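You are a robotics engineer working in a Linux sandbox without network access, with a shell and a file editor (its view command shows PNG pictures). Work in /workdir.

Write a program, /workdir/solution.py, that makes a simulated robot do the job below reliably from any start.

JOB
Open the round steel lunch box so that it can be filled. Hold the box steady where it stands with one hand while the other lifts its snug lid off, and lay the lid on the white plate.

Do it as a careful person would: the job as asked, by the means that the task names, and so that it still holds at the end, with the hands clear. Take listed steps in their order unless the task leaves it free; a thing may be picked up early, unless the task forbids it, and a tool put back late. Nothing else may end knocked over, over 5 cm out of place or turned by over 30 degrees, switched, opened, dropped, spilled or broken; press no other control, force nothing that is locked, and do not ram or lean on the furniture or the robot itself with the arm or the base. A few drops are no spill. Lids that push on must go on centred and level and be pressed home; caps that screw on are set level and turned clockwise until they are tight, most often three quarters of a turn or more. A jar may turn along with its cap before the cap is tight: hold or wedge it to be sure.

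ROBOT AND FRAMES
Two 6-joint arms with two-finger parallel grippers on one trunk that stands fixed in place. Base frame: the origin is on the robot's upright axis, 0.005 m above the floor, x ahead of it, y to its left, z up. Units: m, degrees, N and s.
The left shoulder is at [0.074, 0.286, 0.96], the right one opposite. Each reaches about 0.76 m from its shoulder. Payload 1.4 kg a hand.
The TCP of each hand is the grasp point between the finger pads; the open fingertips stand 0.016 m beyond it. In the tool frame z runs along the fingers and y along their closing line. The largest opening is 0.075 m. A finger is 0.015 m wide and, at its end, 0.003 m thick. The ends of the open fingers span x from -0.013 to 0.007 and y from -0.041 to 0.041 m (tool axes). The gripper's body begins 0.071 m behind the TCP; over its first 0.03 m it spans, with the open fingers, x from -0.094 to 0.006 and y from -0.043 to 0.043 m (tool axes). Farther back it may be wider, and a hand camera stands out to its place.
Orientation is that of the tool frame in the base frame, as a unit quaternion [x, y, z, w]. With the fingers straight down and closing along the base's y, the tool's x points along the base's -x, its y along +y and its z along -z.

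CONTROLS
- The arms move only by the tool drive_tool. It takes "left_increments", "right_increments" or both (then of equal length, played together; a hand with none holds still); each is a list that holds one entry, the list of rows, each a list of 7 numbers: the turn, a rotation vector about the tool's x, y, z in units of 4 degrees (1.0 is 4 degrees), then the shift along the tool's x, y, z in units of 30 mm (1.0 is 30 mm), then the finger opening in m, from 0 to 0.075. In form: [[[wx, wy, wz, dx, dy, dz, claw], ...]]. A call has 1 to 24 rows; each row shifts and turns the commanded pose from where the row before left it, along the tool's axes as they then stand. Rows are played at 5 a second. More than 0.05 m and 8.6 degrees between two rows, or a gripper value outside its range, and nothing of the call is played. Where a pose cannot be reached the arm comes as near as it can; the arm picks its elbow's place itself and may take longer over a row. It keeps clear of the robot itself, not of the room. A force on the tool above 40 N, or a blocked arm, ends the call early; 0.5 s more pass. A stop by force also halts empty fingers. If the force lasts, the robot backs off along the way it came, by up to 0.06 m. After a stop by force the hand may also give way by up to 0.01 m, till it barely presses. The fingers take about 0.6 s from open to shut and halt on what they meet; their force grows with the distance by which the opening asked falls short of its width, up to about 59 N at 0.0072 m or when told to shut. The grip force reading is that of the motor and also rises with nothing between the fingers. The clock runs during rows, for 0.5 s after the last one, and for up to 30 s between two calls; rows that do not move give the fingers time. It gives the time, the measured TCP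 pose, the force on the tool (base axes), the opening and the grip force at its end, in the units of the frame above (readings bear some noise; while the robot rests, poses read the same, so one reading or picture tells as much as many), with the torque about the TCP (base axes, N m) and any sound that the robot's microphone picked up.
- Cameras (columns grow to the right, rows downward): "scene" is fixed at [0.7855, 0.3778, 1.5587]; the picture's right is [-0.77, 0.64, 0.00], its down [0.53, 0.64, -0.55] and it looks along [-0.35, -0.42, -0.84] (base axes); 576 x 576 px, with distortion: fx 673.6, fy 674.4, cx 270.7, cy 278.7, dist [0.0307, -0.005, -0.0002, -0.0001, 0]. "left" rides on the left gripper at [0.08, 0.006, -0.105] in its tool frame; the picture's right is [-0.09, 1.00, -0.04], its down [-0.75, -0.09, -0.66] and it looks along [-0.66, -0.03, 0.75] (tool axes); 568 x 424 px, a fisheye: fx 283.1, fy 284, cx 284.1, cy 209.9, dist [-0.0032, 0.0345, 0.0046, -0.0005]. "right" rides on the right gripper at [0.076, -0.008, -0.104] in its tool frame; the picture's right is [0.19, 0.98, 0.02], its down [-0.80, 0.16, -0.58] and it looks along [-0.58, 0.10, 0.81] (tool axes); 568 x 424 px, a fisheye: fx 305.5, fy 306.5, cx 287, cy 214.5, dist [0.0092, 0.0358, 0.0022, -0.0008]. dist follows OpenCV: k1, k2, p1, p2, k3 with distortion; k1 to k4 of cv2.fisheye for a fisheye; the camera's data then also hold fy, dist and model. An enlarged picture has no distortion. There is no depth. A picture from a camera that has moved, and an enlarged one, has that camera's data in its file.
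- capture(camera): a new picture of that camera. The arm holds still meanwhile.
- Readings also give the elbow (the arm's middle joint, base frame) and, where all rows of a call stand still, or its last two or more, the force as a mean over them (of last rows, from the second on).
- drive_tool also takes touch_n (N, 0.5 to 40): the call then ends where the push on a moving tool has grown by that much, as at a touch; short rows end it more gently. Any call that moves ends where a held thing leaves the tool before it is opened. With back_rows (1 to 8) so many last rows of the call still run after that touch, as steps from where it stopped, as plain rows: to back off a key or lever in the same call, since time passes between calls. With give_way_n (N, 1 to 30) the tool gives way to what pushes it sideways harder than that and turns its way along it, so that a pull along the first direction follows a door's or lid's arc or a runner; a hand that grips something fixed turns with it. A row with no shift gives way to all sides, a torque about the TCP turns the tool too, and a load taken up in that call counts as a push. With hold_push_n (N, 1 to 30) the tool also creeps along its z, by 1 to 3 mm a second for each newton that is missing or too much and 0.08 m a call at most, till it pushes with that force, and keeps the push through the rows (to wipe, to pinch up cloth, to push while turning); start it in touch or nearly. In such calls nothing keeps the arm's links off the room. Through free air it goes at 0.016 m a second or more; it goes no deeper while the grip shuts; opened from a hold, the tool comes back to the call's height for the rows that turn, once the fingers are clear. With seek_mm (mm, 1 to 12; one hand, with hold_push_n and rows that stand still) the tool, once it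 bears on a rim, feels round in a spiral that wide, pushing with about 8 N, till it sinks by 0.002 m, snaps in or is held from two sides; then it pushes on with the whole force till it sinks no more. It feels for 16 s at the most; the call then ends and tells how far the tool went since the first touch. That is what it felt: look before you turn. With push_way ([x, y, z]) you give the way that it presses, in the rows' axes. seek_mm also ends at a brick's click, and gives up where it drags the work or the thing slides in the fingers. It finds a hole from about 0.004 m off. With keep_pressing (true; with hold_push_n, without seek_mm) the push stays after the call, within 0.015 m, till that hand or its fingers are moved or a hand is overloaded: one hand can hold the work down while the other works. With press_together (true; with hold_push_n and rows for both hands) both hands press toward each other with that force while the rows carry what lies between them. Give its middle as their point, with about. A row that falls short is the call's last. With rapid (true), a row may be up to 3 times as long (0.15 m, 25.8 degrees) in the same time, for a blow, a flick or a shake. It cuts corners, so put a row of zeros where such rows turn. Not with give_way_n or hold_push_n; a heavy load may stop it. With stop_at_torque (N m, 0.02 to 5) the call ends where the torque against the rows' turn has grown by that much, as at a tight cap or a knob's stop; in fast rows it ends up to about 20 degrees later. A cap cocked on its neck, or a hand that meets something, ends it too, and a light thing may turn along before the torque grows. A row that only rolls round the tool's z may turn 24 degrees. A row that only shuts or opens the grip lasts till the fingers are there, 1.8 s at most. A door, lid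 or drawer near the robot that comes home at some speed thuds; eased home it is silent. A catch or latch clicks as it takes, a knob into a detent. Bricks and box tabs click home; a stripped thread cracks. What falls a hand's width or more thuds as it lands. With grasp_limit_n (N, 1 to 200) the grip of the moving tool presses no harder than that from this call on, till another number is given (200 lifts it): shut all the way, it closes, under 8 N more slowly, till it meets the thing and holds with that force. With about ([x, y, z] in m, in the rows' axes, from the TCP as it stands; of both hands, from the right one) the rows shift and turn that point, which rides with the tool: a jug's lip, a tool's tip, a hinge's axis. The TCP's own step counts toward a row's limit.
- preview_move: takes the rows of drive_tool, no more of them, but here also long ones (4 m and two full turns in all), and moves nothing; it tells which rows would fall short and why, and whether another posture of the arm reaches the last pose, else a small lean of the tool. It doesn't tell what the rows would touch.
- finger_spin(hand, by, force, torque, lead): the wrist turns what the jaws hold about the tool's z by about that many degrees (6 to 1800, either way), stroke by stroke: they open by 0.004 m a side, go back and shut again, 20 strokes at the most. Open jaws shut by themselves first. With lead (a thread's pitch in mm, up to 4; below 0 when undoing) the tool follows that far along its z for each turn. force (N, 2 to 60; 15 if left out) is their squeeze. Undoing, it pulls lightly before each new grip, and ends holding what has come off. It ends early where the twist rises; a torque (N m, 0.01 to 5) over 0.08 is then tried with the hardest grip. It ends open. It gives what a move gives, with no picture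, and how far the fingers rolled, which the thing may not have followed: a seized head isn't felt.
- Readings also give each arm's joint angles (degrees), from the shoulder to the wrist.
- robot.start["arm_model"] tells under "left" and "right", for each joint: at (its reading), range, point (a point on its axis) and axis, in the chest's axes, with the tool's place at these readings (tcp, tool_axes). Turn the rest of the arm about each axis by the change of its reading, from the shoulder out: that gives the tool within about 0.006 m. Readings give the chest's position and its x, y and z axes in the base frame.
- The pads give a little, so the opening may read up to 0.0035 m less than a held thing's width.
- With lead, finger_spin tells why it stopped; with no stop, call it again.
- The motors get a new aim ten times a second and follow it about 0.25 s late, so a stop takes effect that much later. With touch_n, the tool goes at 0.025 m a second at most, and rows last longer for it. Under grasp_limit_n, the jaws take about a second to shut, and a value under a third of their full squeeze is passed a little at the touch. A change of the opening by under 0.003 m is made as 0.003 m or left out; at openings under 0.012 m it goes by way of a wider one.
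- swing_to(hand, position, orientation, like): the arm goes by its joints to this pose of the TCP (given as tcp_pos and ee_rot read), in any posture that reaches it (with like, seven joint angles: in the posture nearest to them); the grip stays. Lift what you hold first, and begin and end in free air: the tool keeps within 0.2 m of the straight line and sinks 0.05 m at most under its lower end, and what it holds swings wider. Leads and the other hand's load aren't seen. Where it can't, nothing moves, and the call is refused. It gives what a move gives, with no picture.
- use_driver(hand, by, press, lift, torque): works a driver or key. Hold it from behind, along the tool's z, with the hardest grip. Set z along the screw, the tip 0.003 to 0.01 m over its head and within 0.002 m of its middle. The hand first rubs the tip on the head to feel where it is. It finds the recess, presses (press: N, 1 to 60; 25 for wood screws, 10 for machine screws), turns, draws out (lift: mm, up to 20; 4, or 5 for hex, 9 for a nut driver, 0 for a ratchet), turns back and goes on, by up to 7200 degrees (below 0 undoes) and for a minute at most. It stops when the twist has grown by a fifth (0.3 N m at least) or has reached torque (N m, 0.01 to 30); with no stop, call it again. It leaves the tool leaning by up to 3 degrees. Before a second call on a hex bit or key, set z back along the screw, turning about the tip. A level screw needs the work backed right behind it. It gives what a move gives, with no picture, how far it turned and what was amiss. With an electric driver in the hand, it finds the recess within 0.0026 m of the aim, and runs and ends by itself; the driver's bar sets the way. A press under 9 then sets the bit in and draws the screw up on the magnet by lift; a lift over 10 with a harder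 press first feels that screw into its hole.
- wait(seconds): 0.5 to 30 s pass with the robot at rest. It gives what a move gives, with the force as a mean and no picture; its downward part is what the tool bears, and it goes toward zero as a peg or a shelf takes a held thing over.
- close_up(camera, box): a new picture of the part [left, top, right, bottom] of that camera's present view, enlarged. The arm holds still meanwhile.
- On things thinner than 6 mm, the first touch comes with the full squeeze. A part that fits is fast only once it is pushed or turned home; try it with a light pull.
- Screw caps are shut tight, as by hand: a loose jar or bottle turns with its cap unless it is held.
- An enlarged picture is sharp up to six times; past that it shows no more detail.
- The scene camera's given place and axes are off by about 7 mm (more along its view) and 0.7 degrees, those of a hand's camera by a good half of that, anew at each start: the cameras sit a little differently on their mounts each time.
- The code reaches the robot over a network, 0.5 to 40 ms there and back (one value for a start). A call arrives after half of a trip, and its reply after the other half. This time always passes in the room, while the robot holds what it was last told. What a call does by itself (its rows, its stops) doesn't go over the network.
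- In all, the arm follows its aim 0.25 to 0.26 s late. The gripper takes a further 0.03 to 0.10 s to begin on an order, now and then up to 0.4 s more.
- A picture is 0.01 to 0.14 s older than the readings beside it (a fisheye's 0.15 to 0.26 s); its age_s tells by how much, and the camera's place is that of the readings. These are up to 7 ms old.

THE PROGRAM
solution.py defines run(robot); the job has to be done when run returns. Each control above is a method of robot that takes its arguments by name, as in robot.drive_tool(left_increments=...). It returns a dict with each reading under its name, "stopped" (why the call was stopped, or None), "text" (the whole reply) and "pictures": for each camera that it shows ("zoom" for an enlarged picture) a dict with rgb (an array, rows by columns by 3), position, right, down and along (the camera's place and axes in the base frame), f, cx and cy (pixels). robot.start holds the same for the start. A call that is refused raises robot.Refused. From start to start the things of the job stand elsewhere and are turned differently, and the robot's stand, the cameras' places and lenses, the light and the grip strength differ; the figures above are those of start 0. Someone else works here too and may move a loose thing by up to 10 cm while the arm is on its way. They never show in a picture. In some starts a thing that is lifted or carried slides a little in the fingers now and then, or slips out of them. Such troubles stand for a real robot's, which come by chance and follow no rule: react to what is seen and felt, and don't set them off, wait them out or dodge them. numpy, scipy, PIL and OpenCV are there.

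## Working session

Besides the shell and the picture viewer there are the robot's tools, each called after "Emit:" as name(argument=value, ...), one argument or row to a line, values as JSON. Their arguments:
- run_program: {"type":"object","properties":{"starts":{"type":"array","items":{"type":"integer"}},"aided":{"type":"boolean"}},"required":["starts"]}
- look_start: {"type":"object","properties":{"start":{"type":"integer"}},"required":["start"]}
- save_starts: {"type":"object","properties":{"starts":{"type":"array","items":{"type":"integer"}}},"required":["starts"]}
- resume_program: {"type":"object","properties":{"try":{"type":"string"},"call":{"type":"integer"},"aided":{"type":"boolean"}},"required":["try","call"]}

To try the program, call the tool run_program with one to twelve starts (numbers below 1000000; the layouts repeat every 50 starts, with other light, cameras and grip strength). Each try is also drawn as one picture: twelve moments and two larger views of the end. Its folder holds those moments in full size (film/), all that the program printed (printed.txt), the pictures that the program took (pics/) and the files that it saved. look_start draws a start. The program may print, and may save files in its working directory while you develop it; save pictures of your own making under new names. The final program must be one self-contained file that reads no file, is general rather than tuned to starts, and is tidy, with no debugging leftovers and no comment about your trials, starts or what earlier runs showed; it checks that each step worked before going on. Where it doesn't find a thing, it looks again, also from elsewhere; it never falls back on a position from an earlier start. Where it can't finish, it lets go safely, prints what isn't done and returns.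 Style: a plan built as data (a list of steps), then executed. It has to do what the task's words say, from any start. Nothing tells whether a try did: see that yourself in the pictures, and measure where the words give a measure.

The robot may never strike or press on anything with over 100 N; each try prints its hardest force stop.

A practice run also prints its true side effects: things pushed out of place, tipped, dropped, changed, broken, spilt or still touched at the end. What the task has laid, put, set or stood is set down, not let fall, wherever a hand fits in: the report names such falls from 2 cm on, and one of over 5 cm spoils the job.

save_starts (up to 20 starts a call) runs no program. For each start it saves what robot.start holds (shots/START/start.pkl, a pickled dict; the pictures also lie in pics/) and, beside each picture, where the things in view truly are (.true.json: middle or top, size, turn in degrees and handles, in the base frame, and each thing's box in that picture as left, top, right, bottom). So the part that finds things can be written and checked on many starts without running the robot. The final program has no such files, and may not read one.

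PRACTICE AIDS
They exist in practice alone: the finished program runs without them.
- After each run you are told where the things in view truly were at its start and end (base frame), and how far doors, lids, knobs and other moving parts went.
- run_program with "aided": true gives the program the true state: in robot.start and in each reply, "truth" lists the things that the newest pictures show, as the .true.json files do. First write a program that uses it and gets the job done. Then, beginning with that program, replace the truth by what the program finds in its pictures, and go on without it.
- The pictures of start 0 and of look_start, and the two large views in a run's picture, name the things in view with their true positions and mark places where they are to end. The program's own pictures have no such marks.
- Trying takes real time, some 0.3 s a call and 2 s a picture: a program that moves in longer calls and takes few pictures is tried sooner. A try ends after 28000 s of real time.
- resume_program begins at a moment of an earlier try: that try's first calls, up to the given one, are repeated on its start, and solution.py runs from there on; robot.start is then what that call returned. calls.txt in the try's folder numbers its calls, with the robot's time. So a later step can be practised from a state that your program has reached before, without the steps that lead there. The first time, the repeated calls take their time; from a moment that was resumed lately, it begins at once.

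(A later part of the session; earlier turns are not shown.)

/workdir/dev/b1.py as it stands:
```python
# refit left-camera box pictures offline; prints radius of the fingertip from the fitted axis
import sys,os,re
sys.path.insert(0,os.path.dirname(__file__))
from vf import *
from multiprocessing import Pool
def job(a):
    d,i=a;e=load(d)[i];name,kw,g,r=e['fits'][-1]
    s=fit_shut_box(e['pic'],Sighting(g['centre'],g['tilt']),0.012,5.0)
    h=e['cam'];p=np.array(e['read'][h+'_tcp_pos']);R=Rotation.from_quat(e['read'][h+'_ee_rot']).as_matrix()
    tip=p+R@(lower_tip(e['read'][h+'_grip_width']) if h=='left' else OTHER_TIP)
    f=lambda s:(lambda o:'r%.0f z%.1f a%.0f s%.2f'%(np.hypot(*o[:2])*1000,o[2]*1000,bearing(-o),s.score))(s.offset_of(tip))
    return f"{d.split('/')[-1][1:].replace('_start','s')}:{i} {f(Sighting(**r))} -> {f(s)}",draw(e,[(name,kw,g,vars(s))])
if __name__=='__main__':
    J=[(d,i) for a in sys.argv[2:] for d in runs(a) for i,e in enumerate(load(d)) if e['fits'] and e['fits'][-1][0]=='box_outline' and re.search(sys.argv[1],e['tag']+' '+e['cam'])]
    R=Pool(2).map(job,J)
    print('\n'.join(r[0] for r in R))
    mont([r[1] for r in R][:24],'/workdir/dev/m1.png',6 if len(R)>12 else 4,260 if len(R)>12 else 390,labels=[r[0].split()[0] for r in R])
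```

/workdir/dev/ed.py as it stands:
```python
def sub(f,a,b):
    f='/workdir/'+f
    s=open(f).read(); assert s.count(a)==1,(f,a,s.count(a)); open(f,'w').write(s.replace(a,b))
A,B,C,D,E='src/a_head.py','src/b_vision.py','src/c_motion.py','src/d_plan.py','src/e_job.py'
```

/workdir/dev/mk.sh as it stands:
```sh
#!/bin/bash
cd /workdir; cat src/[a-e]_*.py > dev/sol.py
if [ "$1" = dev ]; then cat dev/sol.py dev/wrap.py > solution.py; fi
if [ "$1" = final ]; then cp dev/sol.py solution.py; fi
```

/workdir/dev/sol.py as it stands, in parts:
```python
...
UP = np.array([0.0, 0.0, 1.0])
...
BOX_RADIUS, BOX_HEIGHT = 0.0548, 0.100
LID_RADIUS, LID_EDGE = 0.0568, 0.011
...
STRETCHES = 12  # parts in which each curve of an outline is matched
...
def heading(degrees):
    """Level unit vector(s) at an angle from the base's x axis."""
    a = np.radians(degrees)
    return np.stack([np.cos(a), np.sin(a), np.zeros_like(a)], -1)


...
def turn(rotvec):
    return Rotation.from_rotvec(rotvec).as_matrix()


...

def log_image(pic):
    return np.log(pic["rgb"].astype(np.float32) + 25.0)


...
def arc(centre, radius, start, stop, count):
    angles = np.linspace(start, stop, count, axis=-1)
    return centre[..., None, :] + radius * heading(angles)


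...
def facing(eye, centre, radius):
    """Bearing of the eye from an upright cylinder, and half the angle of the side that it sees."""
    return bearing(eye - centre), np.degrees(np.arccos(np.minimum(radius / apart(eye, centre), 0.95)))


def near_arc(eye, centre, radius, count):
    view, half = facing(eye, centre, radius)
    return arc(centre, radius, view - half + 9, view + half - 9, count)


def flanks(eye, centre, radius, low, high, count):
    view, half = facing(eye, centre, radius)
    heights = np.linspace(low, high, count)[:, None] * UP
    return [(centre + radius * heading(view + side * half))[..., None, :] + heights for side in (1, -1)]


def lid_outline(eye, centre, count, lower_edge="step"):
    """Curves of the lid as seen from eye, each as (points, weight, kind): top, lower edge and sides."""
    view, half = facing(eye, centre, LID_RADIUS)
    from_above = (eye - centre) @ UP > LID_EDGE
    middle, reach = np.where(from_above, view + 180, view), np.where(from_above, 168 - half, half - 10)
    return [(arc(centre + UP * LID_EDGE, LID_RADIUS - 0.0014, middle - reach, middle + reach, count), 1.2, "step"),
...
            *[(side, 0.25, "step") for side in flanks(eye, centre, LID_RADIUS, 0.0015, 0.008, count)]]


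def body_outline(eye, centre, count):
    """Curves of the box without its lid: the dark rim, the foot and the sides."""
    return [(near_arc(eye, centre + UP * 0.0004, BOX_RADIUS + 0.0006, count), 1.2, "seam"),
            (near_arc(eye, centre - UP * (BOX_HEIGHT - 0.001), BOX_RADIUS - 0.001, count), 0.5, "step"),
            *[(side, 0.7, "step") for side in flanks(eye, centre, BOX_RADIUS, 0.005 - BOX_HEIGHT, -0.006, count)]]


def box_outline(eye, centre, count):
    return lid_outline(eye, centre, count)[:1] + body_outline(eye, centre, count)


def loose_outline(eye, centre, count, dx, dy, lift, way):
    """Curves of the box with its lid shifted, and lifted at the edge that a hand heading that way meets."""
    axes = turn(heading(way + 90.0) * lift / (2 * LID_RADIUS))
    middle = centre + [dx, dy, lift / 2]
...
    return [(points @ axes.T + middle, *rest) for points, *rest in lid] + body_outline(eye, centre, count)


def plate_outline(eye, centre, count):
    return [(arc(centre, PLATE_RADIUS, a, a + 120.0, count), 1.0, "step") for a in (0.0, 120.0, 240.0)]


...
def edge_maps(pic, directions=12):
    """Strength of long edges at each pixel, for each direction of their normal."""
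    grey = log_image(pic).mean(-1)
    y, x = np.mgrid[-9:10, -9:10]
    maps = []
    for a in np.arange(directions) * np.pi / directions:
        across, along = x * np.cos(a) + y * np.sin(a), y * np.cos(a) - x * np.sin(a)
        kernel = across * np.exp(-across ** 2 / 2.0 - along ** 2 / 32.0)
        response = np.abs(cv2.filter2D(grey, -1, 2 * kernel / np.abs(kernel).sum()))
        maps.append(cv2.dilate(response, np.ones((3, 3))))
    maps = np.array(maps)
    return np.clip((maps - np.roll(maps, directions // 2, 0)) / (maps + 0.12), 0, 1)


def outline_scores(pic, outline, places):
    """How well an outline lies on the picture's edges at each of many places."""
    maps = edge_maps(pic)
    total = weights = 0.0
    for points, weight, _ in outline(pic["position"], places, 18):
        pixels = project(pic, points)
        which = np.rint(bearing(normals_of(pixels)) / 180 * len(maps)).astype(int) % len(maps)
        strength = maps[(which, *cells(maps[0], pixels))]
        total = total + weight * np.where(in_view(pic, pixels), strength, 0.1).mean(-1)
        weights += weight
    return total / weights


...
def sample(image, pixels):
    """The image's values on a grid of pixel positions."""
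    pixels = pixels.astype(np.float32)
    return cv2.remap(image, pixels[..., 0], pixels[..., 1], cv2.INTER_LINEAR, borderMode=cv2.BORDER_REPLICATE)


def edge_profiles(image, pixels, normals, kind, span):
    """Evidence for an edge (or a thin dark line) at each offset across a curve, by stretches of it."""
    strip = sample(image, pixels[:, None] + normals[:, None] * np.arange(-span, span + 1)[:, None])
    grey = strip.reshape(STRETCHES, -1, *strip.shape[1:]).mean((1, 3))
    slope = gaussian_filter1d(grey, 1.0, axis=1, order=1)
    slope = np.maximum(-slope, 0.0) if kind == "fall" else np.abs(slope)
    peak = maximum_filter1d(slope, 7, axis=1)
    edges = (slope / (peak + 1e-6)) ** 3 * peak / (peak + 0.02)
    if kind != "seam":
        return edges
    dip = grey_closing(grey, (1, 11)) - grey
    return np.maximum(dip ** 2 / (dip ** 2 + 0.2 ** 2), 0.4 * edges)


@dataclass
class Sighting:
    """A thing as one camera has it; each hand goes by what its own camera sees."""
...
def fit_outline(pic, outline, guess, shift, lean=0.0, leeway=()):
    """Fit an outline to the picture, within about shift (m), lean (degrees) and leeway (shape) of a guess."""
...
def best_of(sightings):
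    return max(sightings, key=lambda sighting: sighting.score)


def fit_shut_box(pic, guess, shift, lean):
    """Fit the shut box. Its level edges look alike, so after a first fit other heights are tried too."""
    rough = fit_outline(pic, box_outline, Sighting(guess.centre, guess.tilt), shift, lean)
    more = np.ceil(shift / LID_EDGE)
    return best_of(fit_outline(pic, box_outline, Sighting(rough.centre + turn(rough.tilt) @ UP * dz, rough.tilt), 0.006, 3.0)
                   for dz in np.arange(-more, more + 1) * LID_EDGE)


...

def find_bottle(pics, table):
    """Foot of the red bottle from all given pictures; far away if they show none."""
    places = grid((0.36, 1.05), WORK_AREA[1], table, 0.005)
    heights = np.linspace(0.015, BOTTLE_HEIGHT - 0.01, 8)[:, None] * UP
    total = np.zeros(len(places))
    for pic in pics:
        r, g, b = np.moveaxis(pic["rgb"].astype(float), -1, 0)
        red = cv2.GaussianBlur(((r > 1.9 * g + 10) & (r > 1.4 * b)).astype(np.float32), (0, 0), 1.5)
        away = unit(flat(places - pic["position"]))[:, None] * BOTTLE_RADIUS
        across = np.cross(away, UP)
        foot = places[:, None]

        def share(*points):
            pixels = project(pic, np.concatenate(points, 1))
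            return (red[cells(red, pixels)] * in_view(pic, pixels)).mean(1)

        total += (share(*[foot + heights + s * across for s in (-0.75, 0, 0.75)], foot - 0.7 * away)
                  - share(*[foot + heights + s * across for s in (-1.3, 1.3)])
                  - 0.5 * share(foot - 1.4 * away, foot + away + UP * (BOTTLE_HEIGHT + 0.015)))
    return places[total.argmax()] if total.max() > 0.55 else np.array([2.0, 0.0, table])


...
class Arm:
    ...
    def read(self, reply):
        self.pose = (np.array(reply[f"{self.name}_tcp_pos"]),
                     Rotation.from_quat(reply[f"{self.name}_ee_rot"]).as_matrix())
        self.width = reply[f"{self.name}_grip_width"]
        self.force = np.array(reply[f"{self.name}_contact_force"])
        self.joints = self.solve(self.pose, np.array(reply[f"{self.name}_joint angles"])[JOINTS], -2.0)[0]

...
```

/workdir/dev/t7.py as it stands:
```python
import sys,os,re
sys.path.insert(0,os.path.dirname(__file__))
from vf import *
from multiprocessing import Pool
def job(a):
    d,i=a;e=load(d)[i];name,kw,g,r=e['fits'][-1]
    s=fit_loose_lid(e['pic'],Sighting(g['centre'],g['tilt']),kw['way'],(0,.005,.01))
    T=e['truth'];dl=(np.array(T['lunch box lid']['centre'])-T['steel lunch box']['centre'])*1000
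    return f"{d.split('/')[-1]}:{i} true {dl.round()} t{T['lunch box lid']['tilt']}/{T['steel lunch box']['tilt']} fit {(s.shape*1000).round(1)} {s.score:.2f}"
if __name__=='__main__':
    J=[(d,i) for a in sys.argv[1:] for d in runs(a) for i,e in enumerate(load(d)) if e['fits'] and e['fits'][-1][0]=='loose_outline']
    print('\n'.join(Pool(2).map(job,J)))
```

```bash
cd /workdir && python3 - <<'X'
import sys;sys.path.insert(0,'/workdir/dev')
from ed import *
s=open(B).read()
a=s.index("def lid_outline(");b=s.index("def plate_outline(")
s=s[:a]+'''def lid_outline(eye, centre, count, lower_edge="step"):
    """Curves of the lid as seen from eye, each as (points, weight, kind): lower edge, top, gleam and sides."""
    view, half = facing(eye, centre, LID_RADIUS)
    from_above = (eye - centre) @ UP > LID_EDGE
    middle, reach = np.where(from_above, view + 180, view), np.where(from_above, 168 - half, half - 10)
    return [(near_arc(eye, centre + UP * 0.001, LID_RADIUS, count), 0.7, lower_edge),
            (arc(centre + UP * LID_EDGE, LID_RADIUS - 0.0014, middle - reach, middle + reach, count), 1.2, "step"),
            (near_arc(eye, centre + UP * 0.0095, LID_RADIUS - 0.001, count), 0.7, "gleam"),
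            *[(side, 0.25, "step") for side in flanks(eye, centre, LID_RADIUS, 0.0015, 0.008, count)]]


def body_outline(eye, centre, count):
    """Curves of the box without its lid: the dark rim, the foot and the sides."""
    return [(near_arc(eye, centre + UP * 0.0004, BOX_RADIUS + 0.0006, count), 1.2, "seam"),
            (near_arc(eye, centre - UP * (BOX_HEIGHT - 0.001), BOX_RADIUS - 0.001, count), 0.5, "step"),
            *[(side, 0.7, "step") for side in flanks(eye, centre, BOX_RADIUS, 0.005 - BOX_HEIGHT, -0.006, count)]]


def box_outline(eye, centre, count, lid_shift=0.0):
    """Curves of the box with the lid lying level on it."""
    return lid_outline(eye, centre + lid_shift, count)[1:] + body_outline(eye, centre, count)


def loose_outline(eye, centre, count, dx, dy, lift, way):
    """Curves of the box with its lid shifted, and lifted at the edge that a hand heading that way meets."""
    axes = turn(heading(way + 90.0) * lift / (2 * LID_RADIUS))
    middle = centre + [dx, dy, lift / 2]
    lid = lid_outline((eye - middle) @ axes, np.zeros(3), count, "fall")
    return [(points @ axes.T + middle, *rest) for points, *rest in lid] + body_outline(eye, centre, count)


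'''+s[b:]
a=s.index("def edge_profiles(");b=s.index("@dataclass\nclass Sighting")
s=s[:a]+'''def dark_lines(grey, width, depth):
    dip = grey_closing(grey, (1, width)) - grey
    return dip ** 2 / (dip ** 2 + depth ** 2)


def edge_profiles(image, pixels, normals, kind, span):
    """Evidence for a curve at each offset across it, by stretches of it.

    A "step" is any edge, a "fall" is darker below, a "seam" may be a dark line and a "gleam" is a bright one.
    """
    strip = sample(image, pixels[:, None] + normals[:, None] * np.arange(-span, span + 1)[:, None])
    grey = strip.reshape(STRETCHES, -1, strip.shape[1]).mean(1)
    if kind == "gleam":
        return dark_lines(-gaussian_filter1d(grey, 2.0, axis=1), 31, 0.3)
    slope = gaussian_filter1d(grey, 1.0, axis=1, order=1)
    slope = np.maximum(-slope, 0.0) if kind == "fall" else np.abs(slope)
    peak = maximum_filter1d(slope, 7, axis=1)
    edges = (slope / (peak + 1e-6)) ** 3 * peak / (peak + 0.02)
    return np.maximum(dark_lines(grey, 11, 0.2), 0.8 * edges) if kind == "seam" else edges


'''+s[b:]
s=s.replace('''    return np.log(pic["rgb"].astype(np.float32) + 25.0)''','''    return np.log(pic["rgb"].astype(np.float32) + 25.0).mean(-1)''').replace("log_image(pic).mean(-1)","log_image(pic)")
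a=s.index("def fit_shut_box(");b=s.index("def find_bottle(")
s=s[:a]+'''def fit_shut_box(pic, guess, shift, lean, lid_shift=0.0):
    """Fit the covered box. Its level edges look alike, so several heights are tried."""
    outline = partial(box_outline, lid_shift=lid_shift)
    rough = fit_outline(pic, outline, Sighting(guess.centre, guess.tilt), shift, lean)
    more = np.ceil(shift / LID_EDGE)
    fits = [fit_outline(pic, outline, Sighting(rough.centre + turn(rough.tilt) @ UP * dz, rough.tilt), 0.006, 3.0)
            for dz in np.arange(-more, more + 1) * LID_EDGE]
    return max(fits, key=lambda fit: fit.score - 0.03 * ((fit.centre[2] - guess.centre[2]) / shift) ** 2)


def fit_loose_lid(pic, guess, way, lifts, lid_shift=np.zeros(3)):
    """Fit the box and the lid on it; the shape is the lid's shift in x and y and the lift of its edge."""
    guesses = [replace(guess, shape=np.r_[lid_shift[:2], lift]) for lift in lifts]
    return best_of(fit_outline(pic, partial(loose_outline, way=way), guess, (0.008, 0.008, 0.005), 3.0, (0.007, 0.007, 0.003))
                   for guess in guesses)


'''+s[b:]
s=s.replace('''    for points, weight, _ in outline(pic["position"], places, 18):
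        pixels''','''    for points, weight, kind in outline(pic["position"], places, 18):
        weight *= kind != "gleam"
        pixels''')
open(B,'w').write(s)
X
bash dev/mk.sh; sed -i "s/f=lambda s:(lambda o:'r%.0f z%.1f a%.0f s%.2f'%(np.hypot(\*o\[:2\])\*1000,o\[2\]\*1000,bearing(-o),s.score))/f=lambda s:(lambda o:'r%.0f z%.1f a%.0f p%.1f s%.2f'%(np.hypot(*o[:2])*1000,o[2]*1000,bearing(-o),np.degrees(np.arcsin(R[:,1]@turn(s.tilt)@unit(flat(o)))),s.score))/" dev/b1.py; python3 dev/b1.py check_hold 35s16 35s21 35s23 35s25 35s27 35s111 34s61 32s2 | awk 'NR%2==0';  python3 dev/t7.py 35 33s12 33s15 32s2 32s22| sed 's/_start/s/; s/  */ /g; s/\. / /g; s/true//;s/fit//' | paste - -
```

```text
35s16:12 r57 z-12.2 a-92 p-1.5 s0.51 -> r57 z-12.2 a-92 p-1.4 s0.49
35s21:10 r58 z-10.4 a-91 p-5.2 s0.61 -> r56 z-9.3 a-92 p-4.3 s0.54
35s21:12 r58 z-10.6 a-91 p-3.9 s0.60 -> r58 z-10.7 a-91 p-3.9 s0.54
35s23:12 r56 z-8.7 a-83 p-6.0 s0.60 -> r56 z-8.7 a-83 p-6.2 s0.56
35s25:9 r56 z-12.0 a-89 p-3.8 s0.60 -> r58 z-12.6 a-89 p-4.3 s0.56
35s25:11 r56 z-12.0 a-89 p-3.5 s0.61 -> r56 z-12.2 a-89 p-3.9 s0.56
35s27:11 r58 z-8.0 a-94 p-4.4 s0.60 -> r59 z-8.5 a-95 p-4.9 s0.55
35s111:9 r59 z-11.4 a-74 p-4.2 s0.54 -> r58 z-10.9 a-76 p-3.3 s0.51
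34s61:10 r56 z-11.3 a-75 p-1.3 s0.48 -> r56 z-11.1 a-75 p-1.1 s0.48
035s16:14  [ 0 0 58.] t0/0  [-2 6.4 -0.5] 0.45	035s16:15  [ 0 0 60.] t2/0  [-0.2 0 3 ] 0.42
035s16:20  [ 0 -2 63.] t7/0  [ 3 -5 9.9] 0.39	035s17:13  [ 0 0 61.] t3/0  [2.3 4 4.5] 0.45
035s17:17  [-1 -6 63.] t6/0  [-3.4 -5.2 10.7] 0.37	035s18:12  [ 0 0 61.] t3/0  [-3.1 -4 6.4] 0.47
035s18:16  [-1 -5 62.] t6/0  [-9.5 -5.5 8.9] 0.37	035s21:13  [ 4 -2 61.] t5/0  [ 5 -2.7 8.9] 0.43
035s21:24  [ 3 -1 57.] t0/0  [ 2.2 -0.7 9.2] 0.32	035s23:14  [ 0 0 61.] t4/0  [3.4 0.3 6.3] 0.44
035s23:19  [-1 -7 62.] t6/0  [-1.9 8.3 10.9] 0.35	035s24:11  [ 0 0 61.] t3/0  [-3 -3.4 6.6] 0.46
035s24:16  [ 2 -4 62.] t6/0  [ 1.3 -0.1 12.1] 0.40	035s25:12  [ 1 0 61.] t3/0  [ 0.2 -0.3 6.3] 0.47
035s25:17  [ 0 -1 62.] t6/0  [-0 -1.2 9.8] 0.42	035s26:15  [ 1 0 59.] t2/0  [2.6 2.6 1.7] 0.46
035s26:29  [-3 -5 60.] t4/0  [-4 -2.3 5.6] 0.40	035s27:13  [ 0 -1 60.] t1/0  [ 0.9 -3.4 3.6] 0.44
035s27:18  [ 0 -1 63.] t6/0  [-2.9 -0.3 9.3] 0.38	035s28:11  [ 0 0 60.] t1/0  [-2 -2.1 4.3] 0.42
035s28:15  [-1 -5 62.] t6/0  [-3.2 4.1 10.3] 0.44	035s29:14  [ 0 0 61.] t3/0  [-2.4 0.8 5.5] 0.46
035s29:19  [ 0 -1 63.] t6/0  [ 0.3 -1 4.8] 0.40	033s12:14  [ 0 0 61.] t3/0  [-3.5 -4.4 7.9] 0.42
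033s12:19  [ 0 -3 64.] t7/0  [-8.1 1.6 11.6] 0.43	033s15:11  [ 0 0 60.] t1/0  [-1.6 -1.4 3.3] 0.46
033s15:16  [ 0 -5 63.] t7/0  [-3.8 -2.3 10.6] 0.41	032s2:11  [ 0 0 62.] t3/0  [-0.1 -1 7.4] 0.43
032s2:16  [-2 -1 57.] t3/3  [-1.3 1.6 0.3] 0.42	032s2:32  [-1 -4 57.] t0/0  [-1.4 -2.8 -1.3] 0.43
032s2:33  [-1 -4 57.] t0/0  [-1.2 -2.5 -1.6] 0.43	032s2:43  [-1 -4 59.] t2/0  [-1.8 1.7 1.8] 0.44
032s2:44  [-1 -4 61.] t4/0  [ 0.3 -3.6 5.6] 0.44	032s2:49  [-1 -7 60.] t4/0  [-5 -5.7 4.9] 0.52
032s22:11  [ 0 0 57.] t0/0  [-1.2 0.3 -0.7] 0.40	032s22:12  [ 0 -1 60.] t1/0  [ 2.3 -3.8 4.4] 0.42
032s22:17  [ 0 -3 62.] t5/0  [-3 -0.5 9.9] 0.40	
```

```bash
cd /workdir && wc -l src/*.py && cat src/a_head.py src/b_vision.py
```

```text
   87 src/a_head.py
  337 src/b_vision.py
  232 src/c_motion.py
  121 src/d_plan.py
  309 src/e_job.py
 1086 total
"""Open the round steel lunch box and lay its lid on the white plate.

Box and lid are both wider than the jaws. The right hand takes the box between
its open fingertips and the left hand pushes it into them from the other side.
The left jaws then spread: one tip stays on the wall, the other lifts the lid
by its overhang. The loose lid is drawn out a little, gripped by its faces,
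lifted off and set down on the plate.
"""
from contextlib import suppress
from dataclasses import dataclass, field, replace
from functools import partial
from itertools import product

import cv2
import numpy as np
from scipy.interpolate import interp1d
from scipy.ndimage import gaussian_filter1d, grey_closing, maximum_filter1d
from scipy.spatial.transform import Rotation

UP = np.array([0.0, 0.0, 1.0])

# The things (m). The box's place is the middle of its rim.
BOX_RADIUS, BOX_HEIGHT = 0.0548, 0.100
LID_RADIUS, LID_EDGE = 0.0568, 0.011
PLATE_RADIUS, PLATE_HEIGHT, PLATE_DEPTH = 0.105, 0.019, 0.013
BOTTLE_RADIUS, BOTTLE_HEIGHT = 0.028, 0.15
WORK_AREA = ((0.36, 0.86), (-0.36, 0.46))
USUAL_TABLE_HEIGHT = 0.745

# The hands (m, tool frame).
WIDE_OPEN = 0.075
TIP = np.array([0.004, 0.0, 0.016])         # corner of the fingertips on the camera's side
OTHER_TIP = np.array([-0.007, 0.0, 0.016])  # their other corner
FINGER_EDGES = (
    ((0.0055, 0.0186, -0.0372), (0.0055, 0.0068, -0.0082), (0.0055, 0.0059, -0.0012), (0.0055, 0.0025, 0.0178)),
    ((0.0115, 0.0, -0.0492), (0.006, -0.0003, 0.0058), (0.0055, 0.0, 0.0148)),
    ((-0.037, 0.0, -0.0272), (-0.019, 0.0, 0.0028), (-0.0065, 0.0004, 0.0188)),
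)

STRETCHES = 12  # parts in which each curve of an outline is matched


class Setback(Exception):
    """A step did not work."""


def require(condition, otherwise):
    if not condition:
        raise Setback(otherwise)


def unit(v):
    return v / np.maximum(np.linalg.norm(v, axis=-1, keepdims=True), 1e-12)


def heading(degrees):
    """Level unit vector(s) at an angle from the base's x axis."""
    a = np.radians(degrees)
    return np.stack([np.cos(a), np.sin(a), np.zeros_like(a)], -1)


def bearing(v):
    return np.degrees(np.arctan2(v[..., 1], v[..., 0]))


def flat(v):
    return v * [1.0, 1.0, 0.0]


def apart(a, b):
    """Distance as seen from above."""
    return np.linalg.norm(flat(a - b), axis=-1)


def turn(rotvec):
    return Rotation.from_rotvec(rotvec).as_matrix()


def rotvec_of(matrix):
    return Rotation.from_matrix(matrix).as_rotvec()


def distance(pose, other):
    """How far apart two poses are (m); a degree of turn counts as about a millimetre."""
    return max(np.linalg.norm(pose[0] - other[0]), 0.057 * np.linalg.norm(rotvec_of(pose[1] @ other[1].T)))


# ------------------------------------------------------------------ pictures

def project(pic, points):
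    """Pixels of base-frame points."""
    d = points - pic["position"]
    x, y, z = d @ pic["right"], d @ pic["down"], d @ pic["along"]
    k = pic.get("dist")
    if pic.get("model") == "fisheye":
        r = np.hypot(x, y) + 1e-12
        t = np.arctan2(r, z)
        gain = t * np.polyval([*k[::-1], 1.0], np.minimum(t * t, 2.5)) / r
    else:
        gain = 1.0 / np.maximum(z, 1e-3)
        if k is not None:
            r2 = np.minimum((x * x + y * y) * gain ** 2, 1.0)
            gain = gain * (1 + k[0] * r2 + k[1] * r2 ** 2 + k[4] * r2 ** 3)
    return np.stack([pic["f"] * x * gain + pic["cx"],
                     pic.get("fy", pic["f"]) * y * gain + pic["cy"]], -1)


def in_view(pic, pixels):
    rows, columns = pic["rgb"].shape[:2]
    return ((pixels >= 1) & (pixels <= [columns - 2, rows - 2])).all(-1)


def frame_for(view, points):
    """The part of a view that, enlarged and without distortion, just holds the points."""
    axes = np.array([view["right"], view["down"], view["along"]])
    rays = unit(points - view["position"]) @ axes.T
    plane = rays[:, :2] / np.maximum(rays[:, 2:], 0.4)
    corners = np.array([(x, y, 1.0) for x, y in product(*np.sort(plane, 0)[[0, -1]].T)])
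    size = np.array(view["rgb"].shape[1::-1])
    low, high = np.clip(np.sort(project(view, view["position"] + corners @ axes), 0)[1:3], 0, size)
    half = np.maximum((high - low) / 2, 40)
    middle = np.clip((low + high) / 2, half, size - half)
    return [int(value) for value in (*(middle - half), *(middle + half))]


def cells(image, pixels):
    """Row and column indices of the nearest pixels."""
    return (np.clip(np.rint(pixels[..., 1]), 0, image.shape[0] - 1).astype(int),
            np.clip(np.rint(pixels[..., 0]), 0, image.shape[1] - 1).astype(int))


def log_image(pic):
    return np.log(pic["rgb"].astype(np.float32) + 25.0).mean(-1)


def pixels_per_metre(pic, point):
    across = unit(np.cross(point - pic["position"], pic["down"])) * 0.001
    return np.linalg.norm(project(pic, point + across) - project(pic, point)) * 1000


def normals_of(curves):
    tangent = unit(np.gradient(curves, axis=-2))
    return np.stack([-tangent[..., 1], tangent[..., 0]], -1)


def arc(centre, radius, start, stop, count):
    angles = np.linspace(start, stop, count, axis=-1)
    return centre[..., None, :] + radius * heading(angles)


def drum(centre, radius, low=0.0, high=0.0):
    """Points round both ends of an upright cylinder."""
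    return np.vstack([arc(centre + UP * height, radius, 0.0, 360.0, 37) for height in (low, high)])


def facing(eye, centre, radius):
    """Bearing of the eye from an upright cylinder, and half the angle of the side that it sees."""
    return bearing(eye - centre), np.degrees(np.arccos(np.minimum(radius / apart(eye, centre), 0.95)))


def near_arc(eye, centre, radius, count):
    view, half = facing(eye, centre, radius)
    return arc(centre, radius, view - half + 9, view + half - 9, count)


def flanks(eye, centre, radius, low, high, count):
    view, half = facing(eye, centre, radius)
    heights = np.linspace(low, high, count)[:, None] * UP
    return [(centre + radius * heading(view + side * half))[..., None, :] + heights for side in (1, -1)]


def lid_outline(eye, centre, count, lower_edge="step"):
    """Curves of the lid as seen from eye, each as (points, weight, kind): lower edge, top, gleam and sides."""
    view, half = facing(eye, centre, LID_RADIUS)
    from_above = (eye - centre) @ UP > LID_EDGE
    middle, reach = np.where(from_above, view + 180, view), np.where(from_above, 168 - half, half - 10)
    return [(near_arc(eye, centre + UP * 0.001, LID_RADIUS, count), 0.7, lower_edge),
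            (arc(centre + UP * LID_EDGE, LID_RADIUS - 0.0014, middle - reach, middle + reach, count), 1.2, "step"),
            (near_arc(eye, centre + UP * 0.0095, LID_RADIUS - 0.001, count), 0.7, "gleam"),
            *[(side, 0.25, "step") for side in flanks(eye, centre, LID_RADIUS, 0.0015, 0.008, count)]]


def body_outline(eye, centre, count):
    """Curves of the box without its lid: the dark rim, the foot and the sides."""
    return [(near_arc(eye, centre + UP * 0.0004, BOX_RADIUS + 0.0006, count), 1.2, "seam"),
            (near_arc(eye, centre - UP * (BOX_HEIGHT - 0.001), BOX_RADIUS - 0.001, count), 0.5, "step"),
            *[(side, 0.7, "step") for side in flanks(eye, centre, BOX_RADIUS, 0.005 - BOX_HEIGHT, -0.006, count)]]


def box_outline(eye, centre, count, lid_shift=0.0):
    """Curves of the box with the lid lying level on it."""
    return lid_outline(eye, centre + lid_shift, count)[1:] + body_outline(eye, centre, count)


def loose_outline(eye, centre, count, dx, dy, lift, way):
    """Curves of the box with its lid shifted, and lifted at the edge that a hand heading that way meets."""
    axes = turn(heading(way + 90.0) * lift / (2 * LID_RADIUS))
    middle = centre + [dx, dy, lift / 2]
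    lid = lid_outline((eye - middle) @ axes, np.zeros(3), count, "fall")
    return [(points @ axes.T + middle, *rest) for points, *rest in lid] + body_outline(eye, centre, count)


def plate_outline(eye, centre, count):
    return [(arc(centre, PLATE_RADIUS, a, a + 120.0, count), 1.0, "step") for a in (0.0, 120.0, 240.0)]


def finger_outline(eye, centre, count):
    """Curves of a hand's own open fingers in the tool frame, with centre at their tips."""
    curves = []
    for edge in map(np.array, FINGER_EDGES):
        z = np.linspace(edge[0, 2], edge[-1, 2], count)
        points = np.stack([np.interp(z, edge[:, 2], values) for values in edge.T], -1) + [0.0, WIDE_OPEN / 2, 0.0]
        curves += [(centre + points * [1, side, 1] - TIP, 1.0, "step") for side in (1, -1)]
    return curves


def edge_maps(pic, directions=12):
    """Strength of long edges at each pixel, for each direction of their normal."""
    grey = log_image(pic)
    y, x = np.mgrid[-9:10, -9:10]
    maps = []
    for a in np.arange(directions) * np.pi / directions:
        across, along = x * np.cos(a) + y * np.sin(a), y * np.cos(a) - x * np.sin(a)
        kernel = across * np.exp(-across ** 2 / 2.0 - along ** 2 / 32.0)
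        response = np.abs(cv2.filter2D(grey, -1, 2 * kernel / np.abs(kernel).sum()))
        maps.append(cv2.dilate(response, np.ones((3, 3))))
    maps = np.array(maps)
    return np.clip((maps - np.roll(maps, directions // 2, 0)) / (maps + 0.12), 0, 1)


def outline_scores(pic, outline, places):
    """How well an outline lies on the picture's edges at each of many places."""
    maps = edge_maps(pic)
    total = weights = 0.0
    for points, weight, kind in outline(pic["position"], places, 18):
        weight *= kind != "gleam"
        pixels = project(pic, points)
        which = np.rint(bearing(normals_of(pixels)) / 180 * len(maps)).astype(int) % len(maps)
        strength = maps[(which, *cells(maps[0], pixels))]
        total = total + weight * np.where(in_view(pic, pixels), strength, 0.1).mean(-1)
        weights += weight
    return total / weights


def grid(x_range, y_range, z, step):
    x, y = np.meshgrid(np.arange(*x_range, step), np.arange(*y_range, step))
    return np.stack([x.ravel(), y.ravel(), np.full(x.size, z)], -1)


def disc(places, radius):
    """Points spread evenly over a level disc at each place."""
    i = np.arange(24)
    return places[..., None, :] + radius * np.sqrt((i + 0.5) / 24)[:, None] * heading(i * 137.5)


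def roughness(pic):
    """Fine grain at each pixel: high on the stone top, low on steel and china."""
    grey = log_image(pic)
    return cv2.blur(np.abs(cv2.GaussianBlur(grey, (0, 0), 1.0) - cv2.GaussianBlur(grey, (0, 0), 2.0)), (5, 5))


def whiteness(pic):
    least = cv2.GaussianBlur(pic["rgb"].min(-1).astype(np.float32), (0, 0), 1.5)
    return np.clip(least / np.percentile(least, 98.5), 0, 1)


def spot_plate(pic, places):
    """The best of the given places for the plate, and its score."""
    white = whiteness(pic)
    pixels = project(pic, disc(places, PLATE_RADIUS * 0.95))
    filled = (white[cells(white, pixels)] * in_view(pic, pixels)).mean(-1)
    scores = outline_scores(pic, plate_outline, places) * filled ** 2
    return places[scores.argmax()], scores.max()


def spot_lid(pic, outline, places):
    """The best of the given places for the lid, on its box or alone, and its score."""
    rough = roughness(pic)
    top = places + UP * LID_EDGE
    inside = np.median(rough[cells(rough, project(pic, disc(top, 0.045)))], -1)
    around = np.percentile(rough[cells(rough, project(pic, arc(top, 0.085, 0.0, 345.0, 24)))], 60, axis=-1)
    scores = outline_scores(pic, outline, places) / (1 + (inside / 0.02) ** 2)
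    if outline is box_outline:
        grey = cv2.blur(log_image(pic), (5, 5))
        lid = grey[cells(grey, project(pic, disc(top, 0.05)))].mean(-1)
        wall = np.percentile(grey[cells(grey, project(pic, disc(places - UP * 0.08, 0.05)))], 20, axis=-1)
        scores *= np.clip(0.5 + around / 0.02, 0, 1) * np.clip(0.5 + lid - wall, 0.5, 1)
    return places[scores.argmax()], scores.max()


def sample(image, pixels):
    """The image's values on a grid of pixel positions."""
    pixels = pixels.astype(np.float32)
    return cv2.remap(image, pixels[..., 0], pixels[..., 1], cv2.INTER_LINEAR, borderMode=cv2.BORDER_REPLICATE)


def dark_lines(grey, width, depth):
    dip = grey_closing(grey, (1, width)) - grey
    return dip ** 2 / (dip ** 2 + depth ** 2)


def edge_profiles(image, pixels, normals, kind, span):
    """Evidence for a curve at each offset across it, by stretches of it.

    A "step" is any edge, a "fall" is darker below, a "seam" may be a dark line and a "gleam" is a bright one.
    """
    strip = sample(image, pixels[:, None] + normals[:, None] * np.arange(-span, span + 1)[:, None])
    grey = strip.reshape(STRETCHES, -1, strip.shape[1]).mean(1)
    if kind == "gleam":
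        return dark_lines(-gaussian_filter1d(grey, 2.0, axis=1), 31, 0.3)
    slope = gaussian_filter1d(grey, 1.0, axis=1, order=1)
    slope = np.maximum(-slope, 0.0) if kind == "fall" else np.abs(slope)
    peak = maximum_filter1d(slope, 7, axis=1)
    edges = (slope / (peak + 1e-6)) ** 3 * peak / (peak + 0.02)
    return np.maximum(dark_lines(grey, 11, 0.2), 0.8 * edges) if kind == "seam" else edges


@dataclass
class Sighting:
    """A thing as one camera has it; each hand goes by what its own camera sees."""
    centre: np.ndarray
    tilt: np.ndarray = field(default_factory=lambda: np.zeros(3))  # a level rotation vector
    shape: np.ndarray = field(default_factory=lambda: np.zeros(0))  # further numbers that its outline takes
    score: float = 0.0  # how well the outline matched, from 0 to 1

    def pose_with(self, offset, axes, point=TIP):
        """Tool pose that has a point of the tool at an offset from the centre."""
        lean = turn(self.tilt)
        return self.centre + lean @ (offset - axes @ point), lean @ axes

    def offset_of(self, point):
        return (point - self.centre) @ turn(self.tilt)


def fit_outline(pic, outline, guess, shift, lean=0.0, leeway=()):
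    """Fit an outline to the picture, within about shift (m), lean (degrees) and leeway (shape) of a guess."""
    image = log_image(pic)
    random = np.random.default_rng(0)
    first = np.array([*guess.centre, *guess.tilt[:2], *guess.shape])
    limits = np.array([*np.broadcast_to(shift, 3), *np.radians([lean, lean]), *leeway]) + 1e-9
    reach = (max(*limits[:3], *leeway) * 1.6 + limits[3] * 0.1) * pixels_per_metre(pic, guess.centre)

    def curves(pose):
        axes = turn([*pose[3:5], 0.0])
        parts = outline((pic["position"] - pose[:3]) @ axes, np.zeros(3), STRETCHES * 12, *pose[5:])
        return project(pic, np.array([part[0] for part in parts]) @ axes.T + pose[:3]), parts

    pose = first
    for share in (1.0, 0.4, 0.12):
        pixels, parts = curves(pose)
        normals = normals_of(pixels)
        span = int(reach * share) + 8
        evidence = np.concatenate([edge_profiles(image, p, n, part[2], span)
                                   for p, n, part in zip(pixels, normals, parts)])
        evidence[~in_view(pic, pixels).reshape(len(evidence), -1).all(1)] = 0.15
        weights = np.repeat([part[1] for part in parts], STRETCHES)
        slopes = np.array([((curves(pose + 1e-6 * e)[0] - pixels) * normals).sum(-1)
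                           .reshape(len(evidence), -1).mean(1) / 1e-6 for e in np.eye(len(pose))])

        def rate(steps, blur):
            table = gaussian_filter1d(maximum_filter1d(evidence, 2 * int(blur) + 1, axis=1), max(blur, 0.6), axis=1)
            at = np.clip(steps @ slopes + span, 0, 2 * span - 1e-6)
            low, rows = at.astype(int), np.arange(len(table))
            found = table[rows, low] * (1 + low - at) + table[rows, low + 1] * (at - low)
            return found @ weights / weights.sum() - 0.01 * (((pose + steps - first) / limits) ** 2).sum(1)

        steps = random.normal(size=(20000, len(pose))) * limits * share * 0.6
        blur = span / 12
        while True:
            scores = rate(steps, blur)
            best = steps[np.argsort(-scores)[:150]]
            if blur < 0.25:
                break
            stiffness = slopes @ slopes.T / len(evidence) / (0.5 * blur) ** 2 + np.diag((limits * share * 0.3) ** -2.0)
            spread = np.linalg.cholesky(np.linalg.inv(stiffness))
            steps = np.vstack([best, np.repeat(best, 30, 0) + random.normal(size=(4500, len(pose))) @ spread.T])
            blur *= 0.7
        pose = pose + best[0]
    return Sighting(pose[:3], np.array([*pose[3:5], 0.0]), pose[5:], scores.max())


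def best_of(sightings):
    return max(sightings, key=lambda sighting: sighting.score)


def fit_shut_box(pic, guess, shift, lean, lid_shift=0.0):
    """Fit the covered box. Its level edges look alike, so several heights are tried."""
    outline = partial(box_outline, lid_shift=lid_shift)
    rough = fit_outline(pic, outline, Sighting(guess.centre, guess.tilt), shift, lean)
    more = np.ceil(shift / LID_EDGE)
    fits = [fit_outline(pic, outline, Sighting(rough.centre + turn(rough.tilt) @ UP * dz, rough.tilt), 0.006, 3.0)
            for dz in np.arange(-more, more + 1) * LID_EDGE]
    return max(fits, key=lambda fit: fit.score - 0.03 * ((fit.centre[2] - guess.centre[2]) / shift) ** 2)


def fit_loose_lid(pic, guess, way, lifts, lid_shift=np.zeros(3)):
    """Fit the box and the lid on it; the shape is the lid's shift in x and y and the lift of its edge."""
    guesses = [replace(guess, shape=np.r_[lid_shift[:2], lift]) for lift in lifts]
    return best_of(fit_outline(pic, partial(loose_outline, way=way), guess, (0.008, 0.008, 0.005), 3.0, (0.007, 0.007, 0.003))
                   for guess in guesses)


def find_bottle(pics, table):
    """Foot of the red bottle from all given pictures; far away if they show none."""
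    places = grid((0.36, 1.05), WORK_AREA[1], table, 0.005)
    heights = np.linspace(0.015, BOTTLE_HEIGHT - 0.01, 8)[:, None] * UP
    total = np.zeros(len(places))
    for pic in pics:
        r, g, b = np.moveaxis(pic["rgb"].astype(float), -1, 0)
        red = cv2.GaussianBlur(((r > 1.9 * g + 10) & (r > 1.4 * b)).astype(np.float32), (0, 0), 1.5)
        away = unit(flat(places - pic["position"]))[:, None] * BOTTLE_RADIUS
        across = np.cross(away, UP)
        foot = places[:, None]

        def share(*points):
            pixels = project(pic, np.concatenate(points, 1))
            return (red[cells(red, pixels)] * in_view(pic, pixels)).mean(1)

        total += (share(*[foot + heights + s * across for s in (-0.75, 0, 0.75)], foot - 0.7 * away)
                  - share(*[foot + heights + s * across for s in (-1.3, 1.3)])
                  - 0.5 * share(foot - 1.4 * away, foot + away + UP * (BOTTLE_HEIGHT + 0.015)))
    return places[total.argmax()] if total.max() > 0.55 else np.array([2.0, 0.0, table])
```

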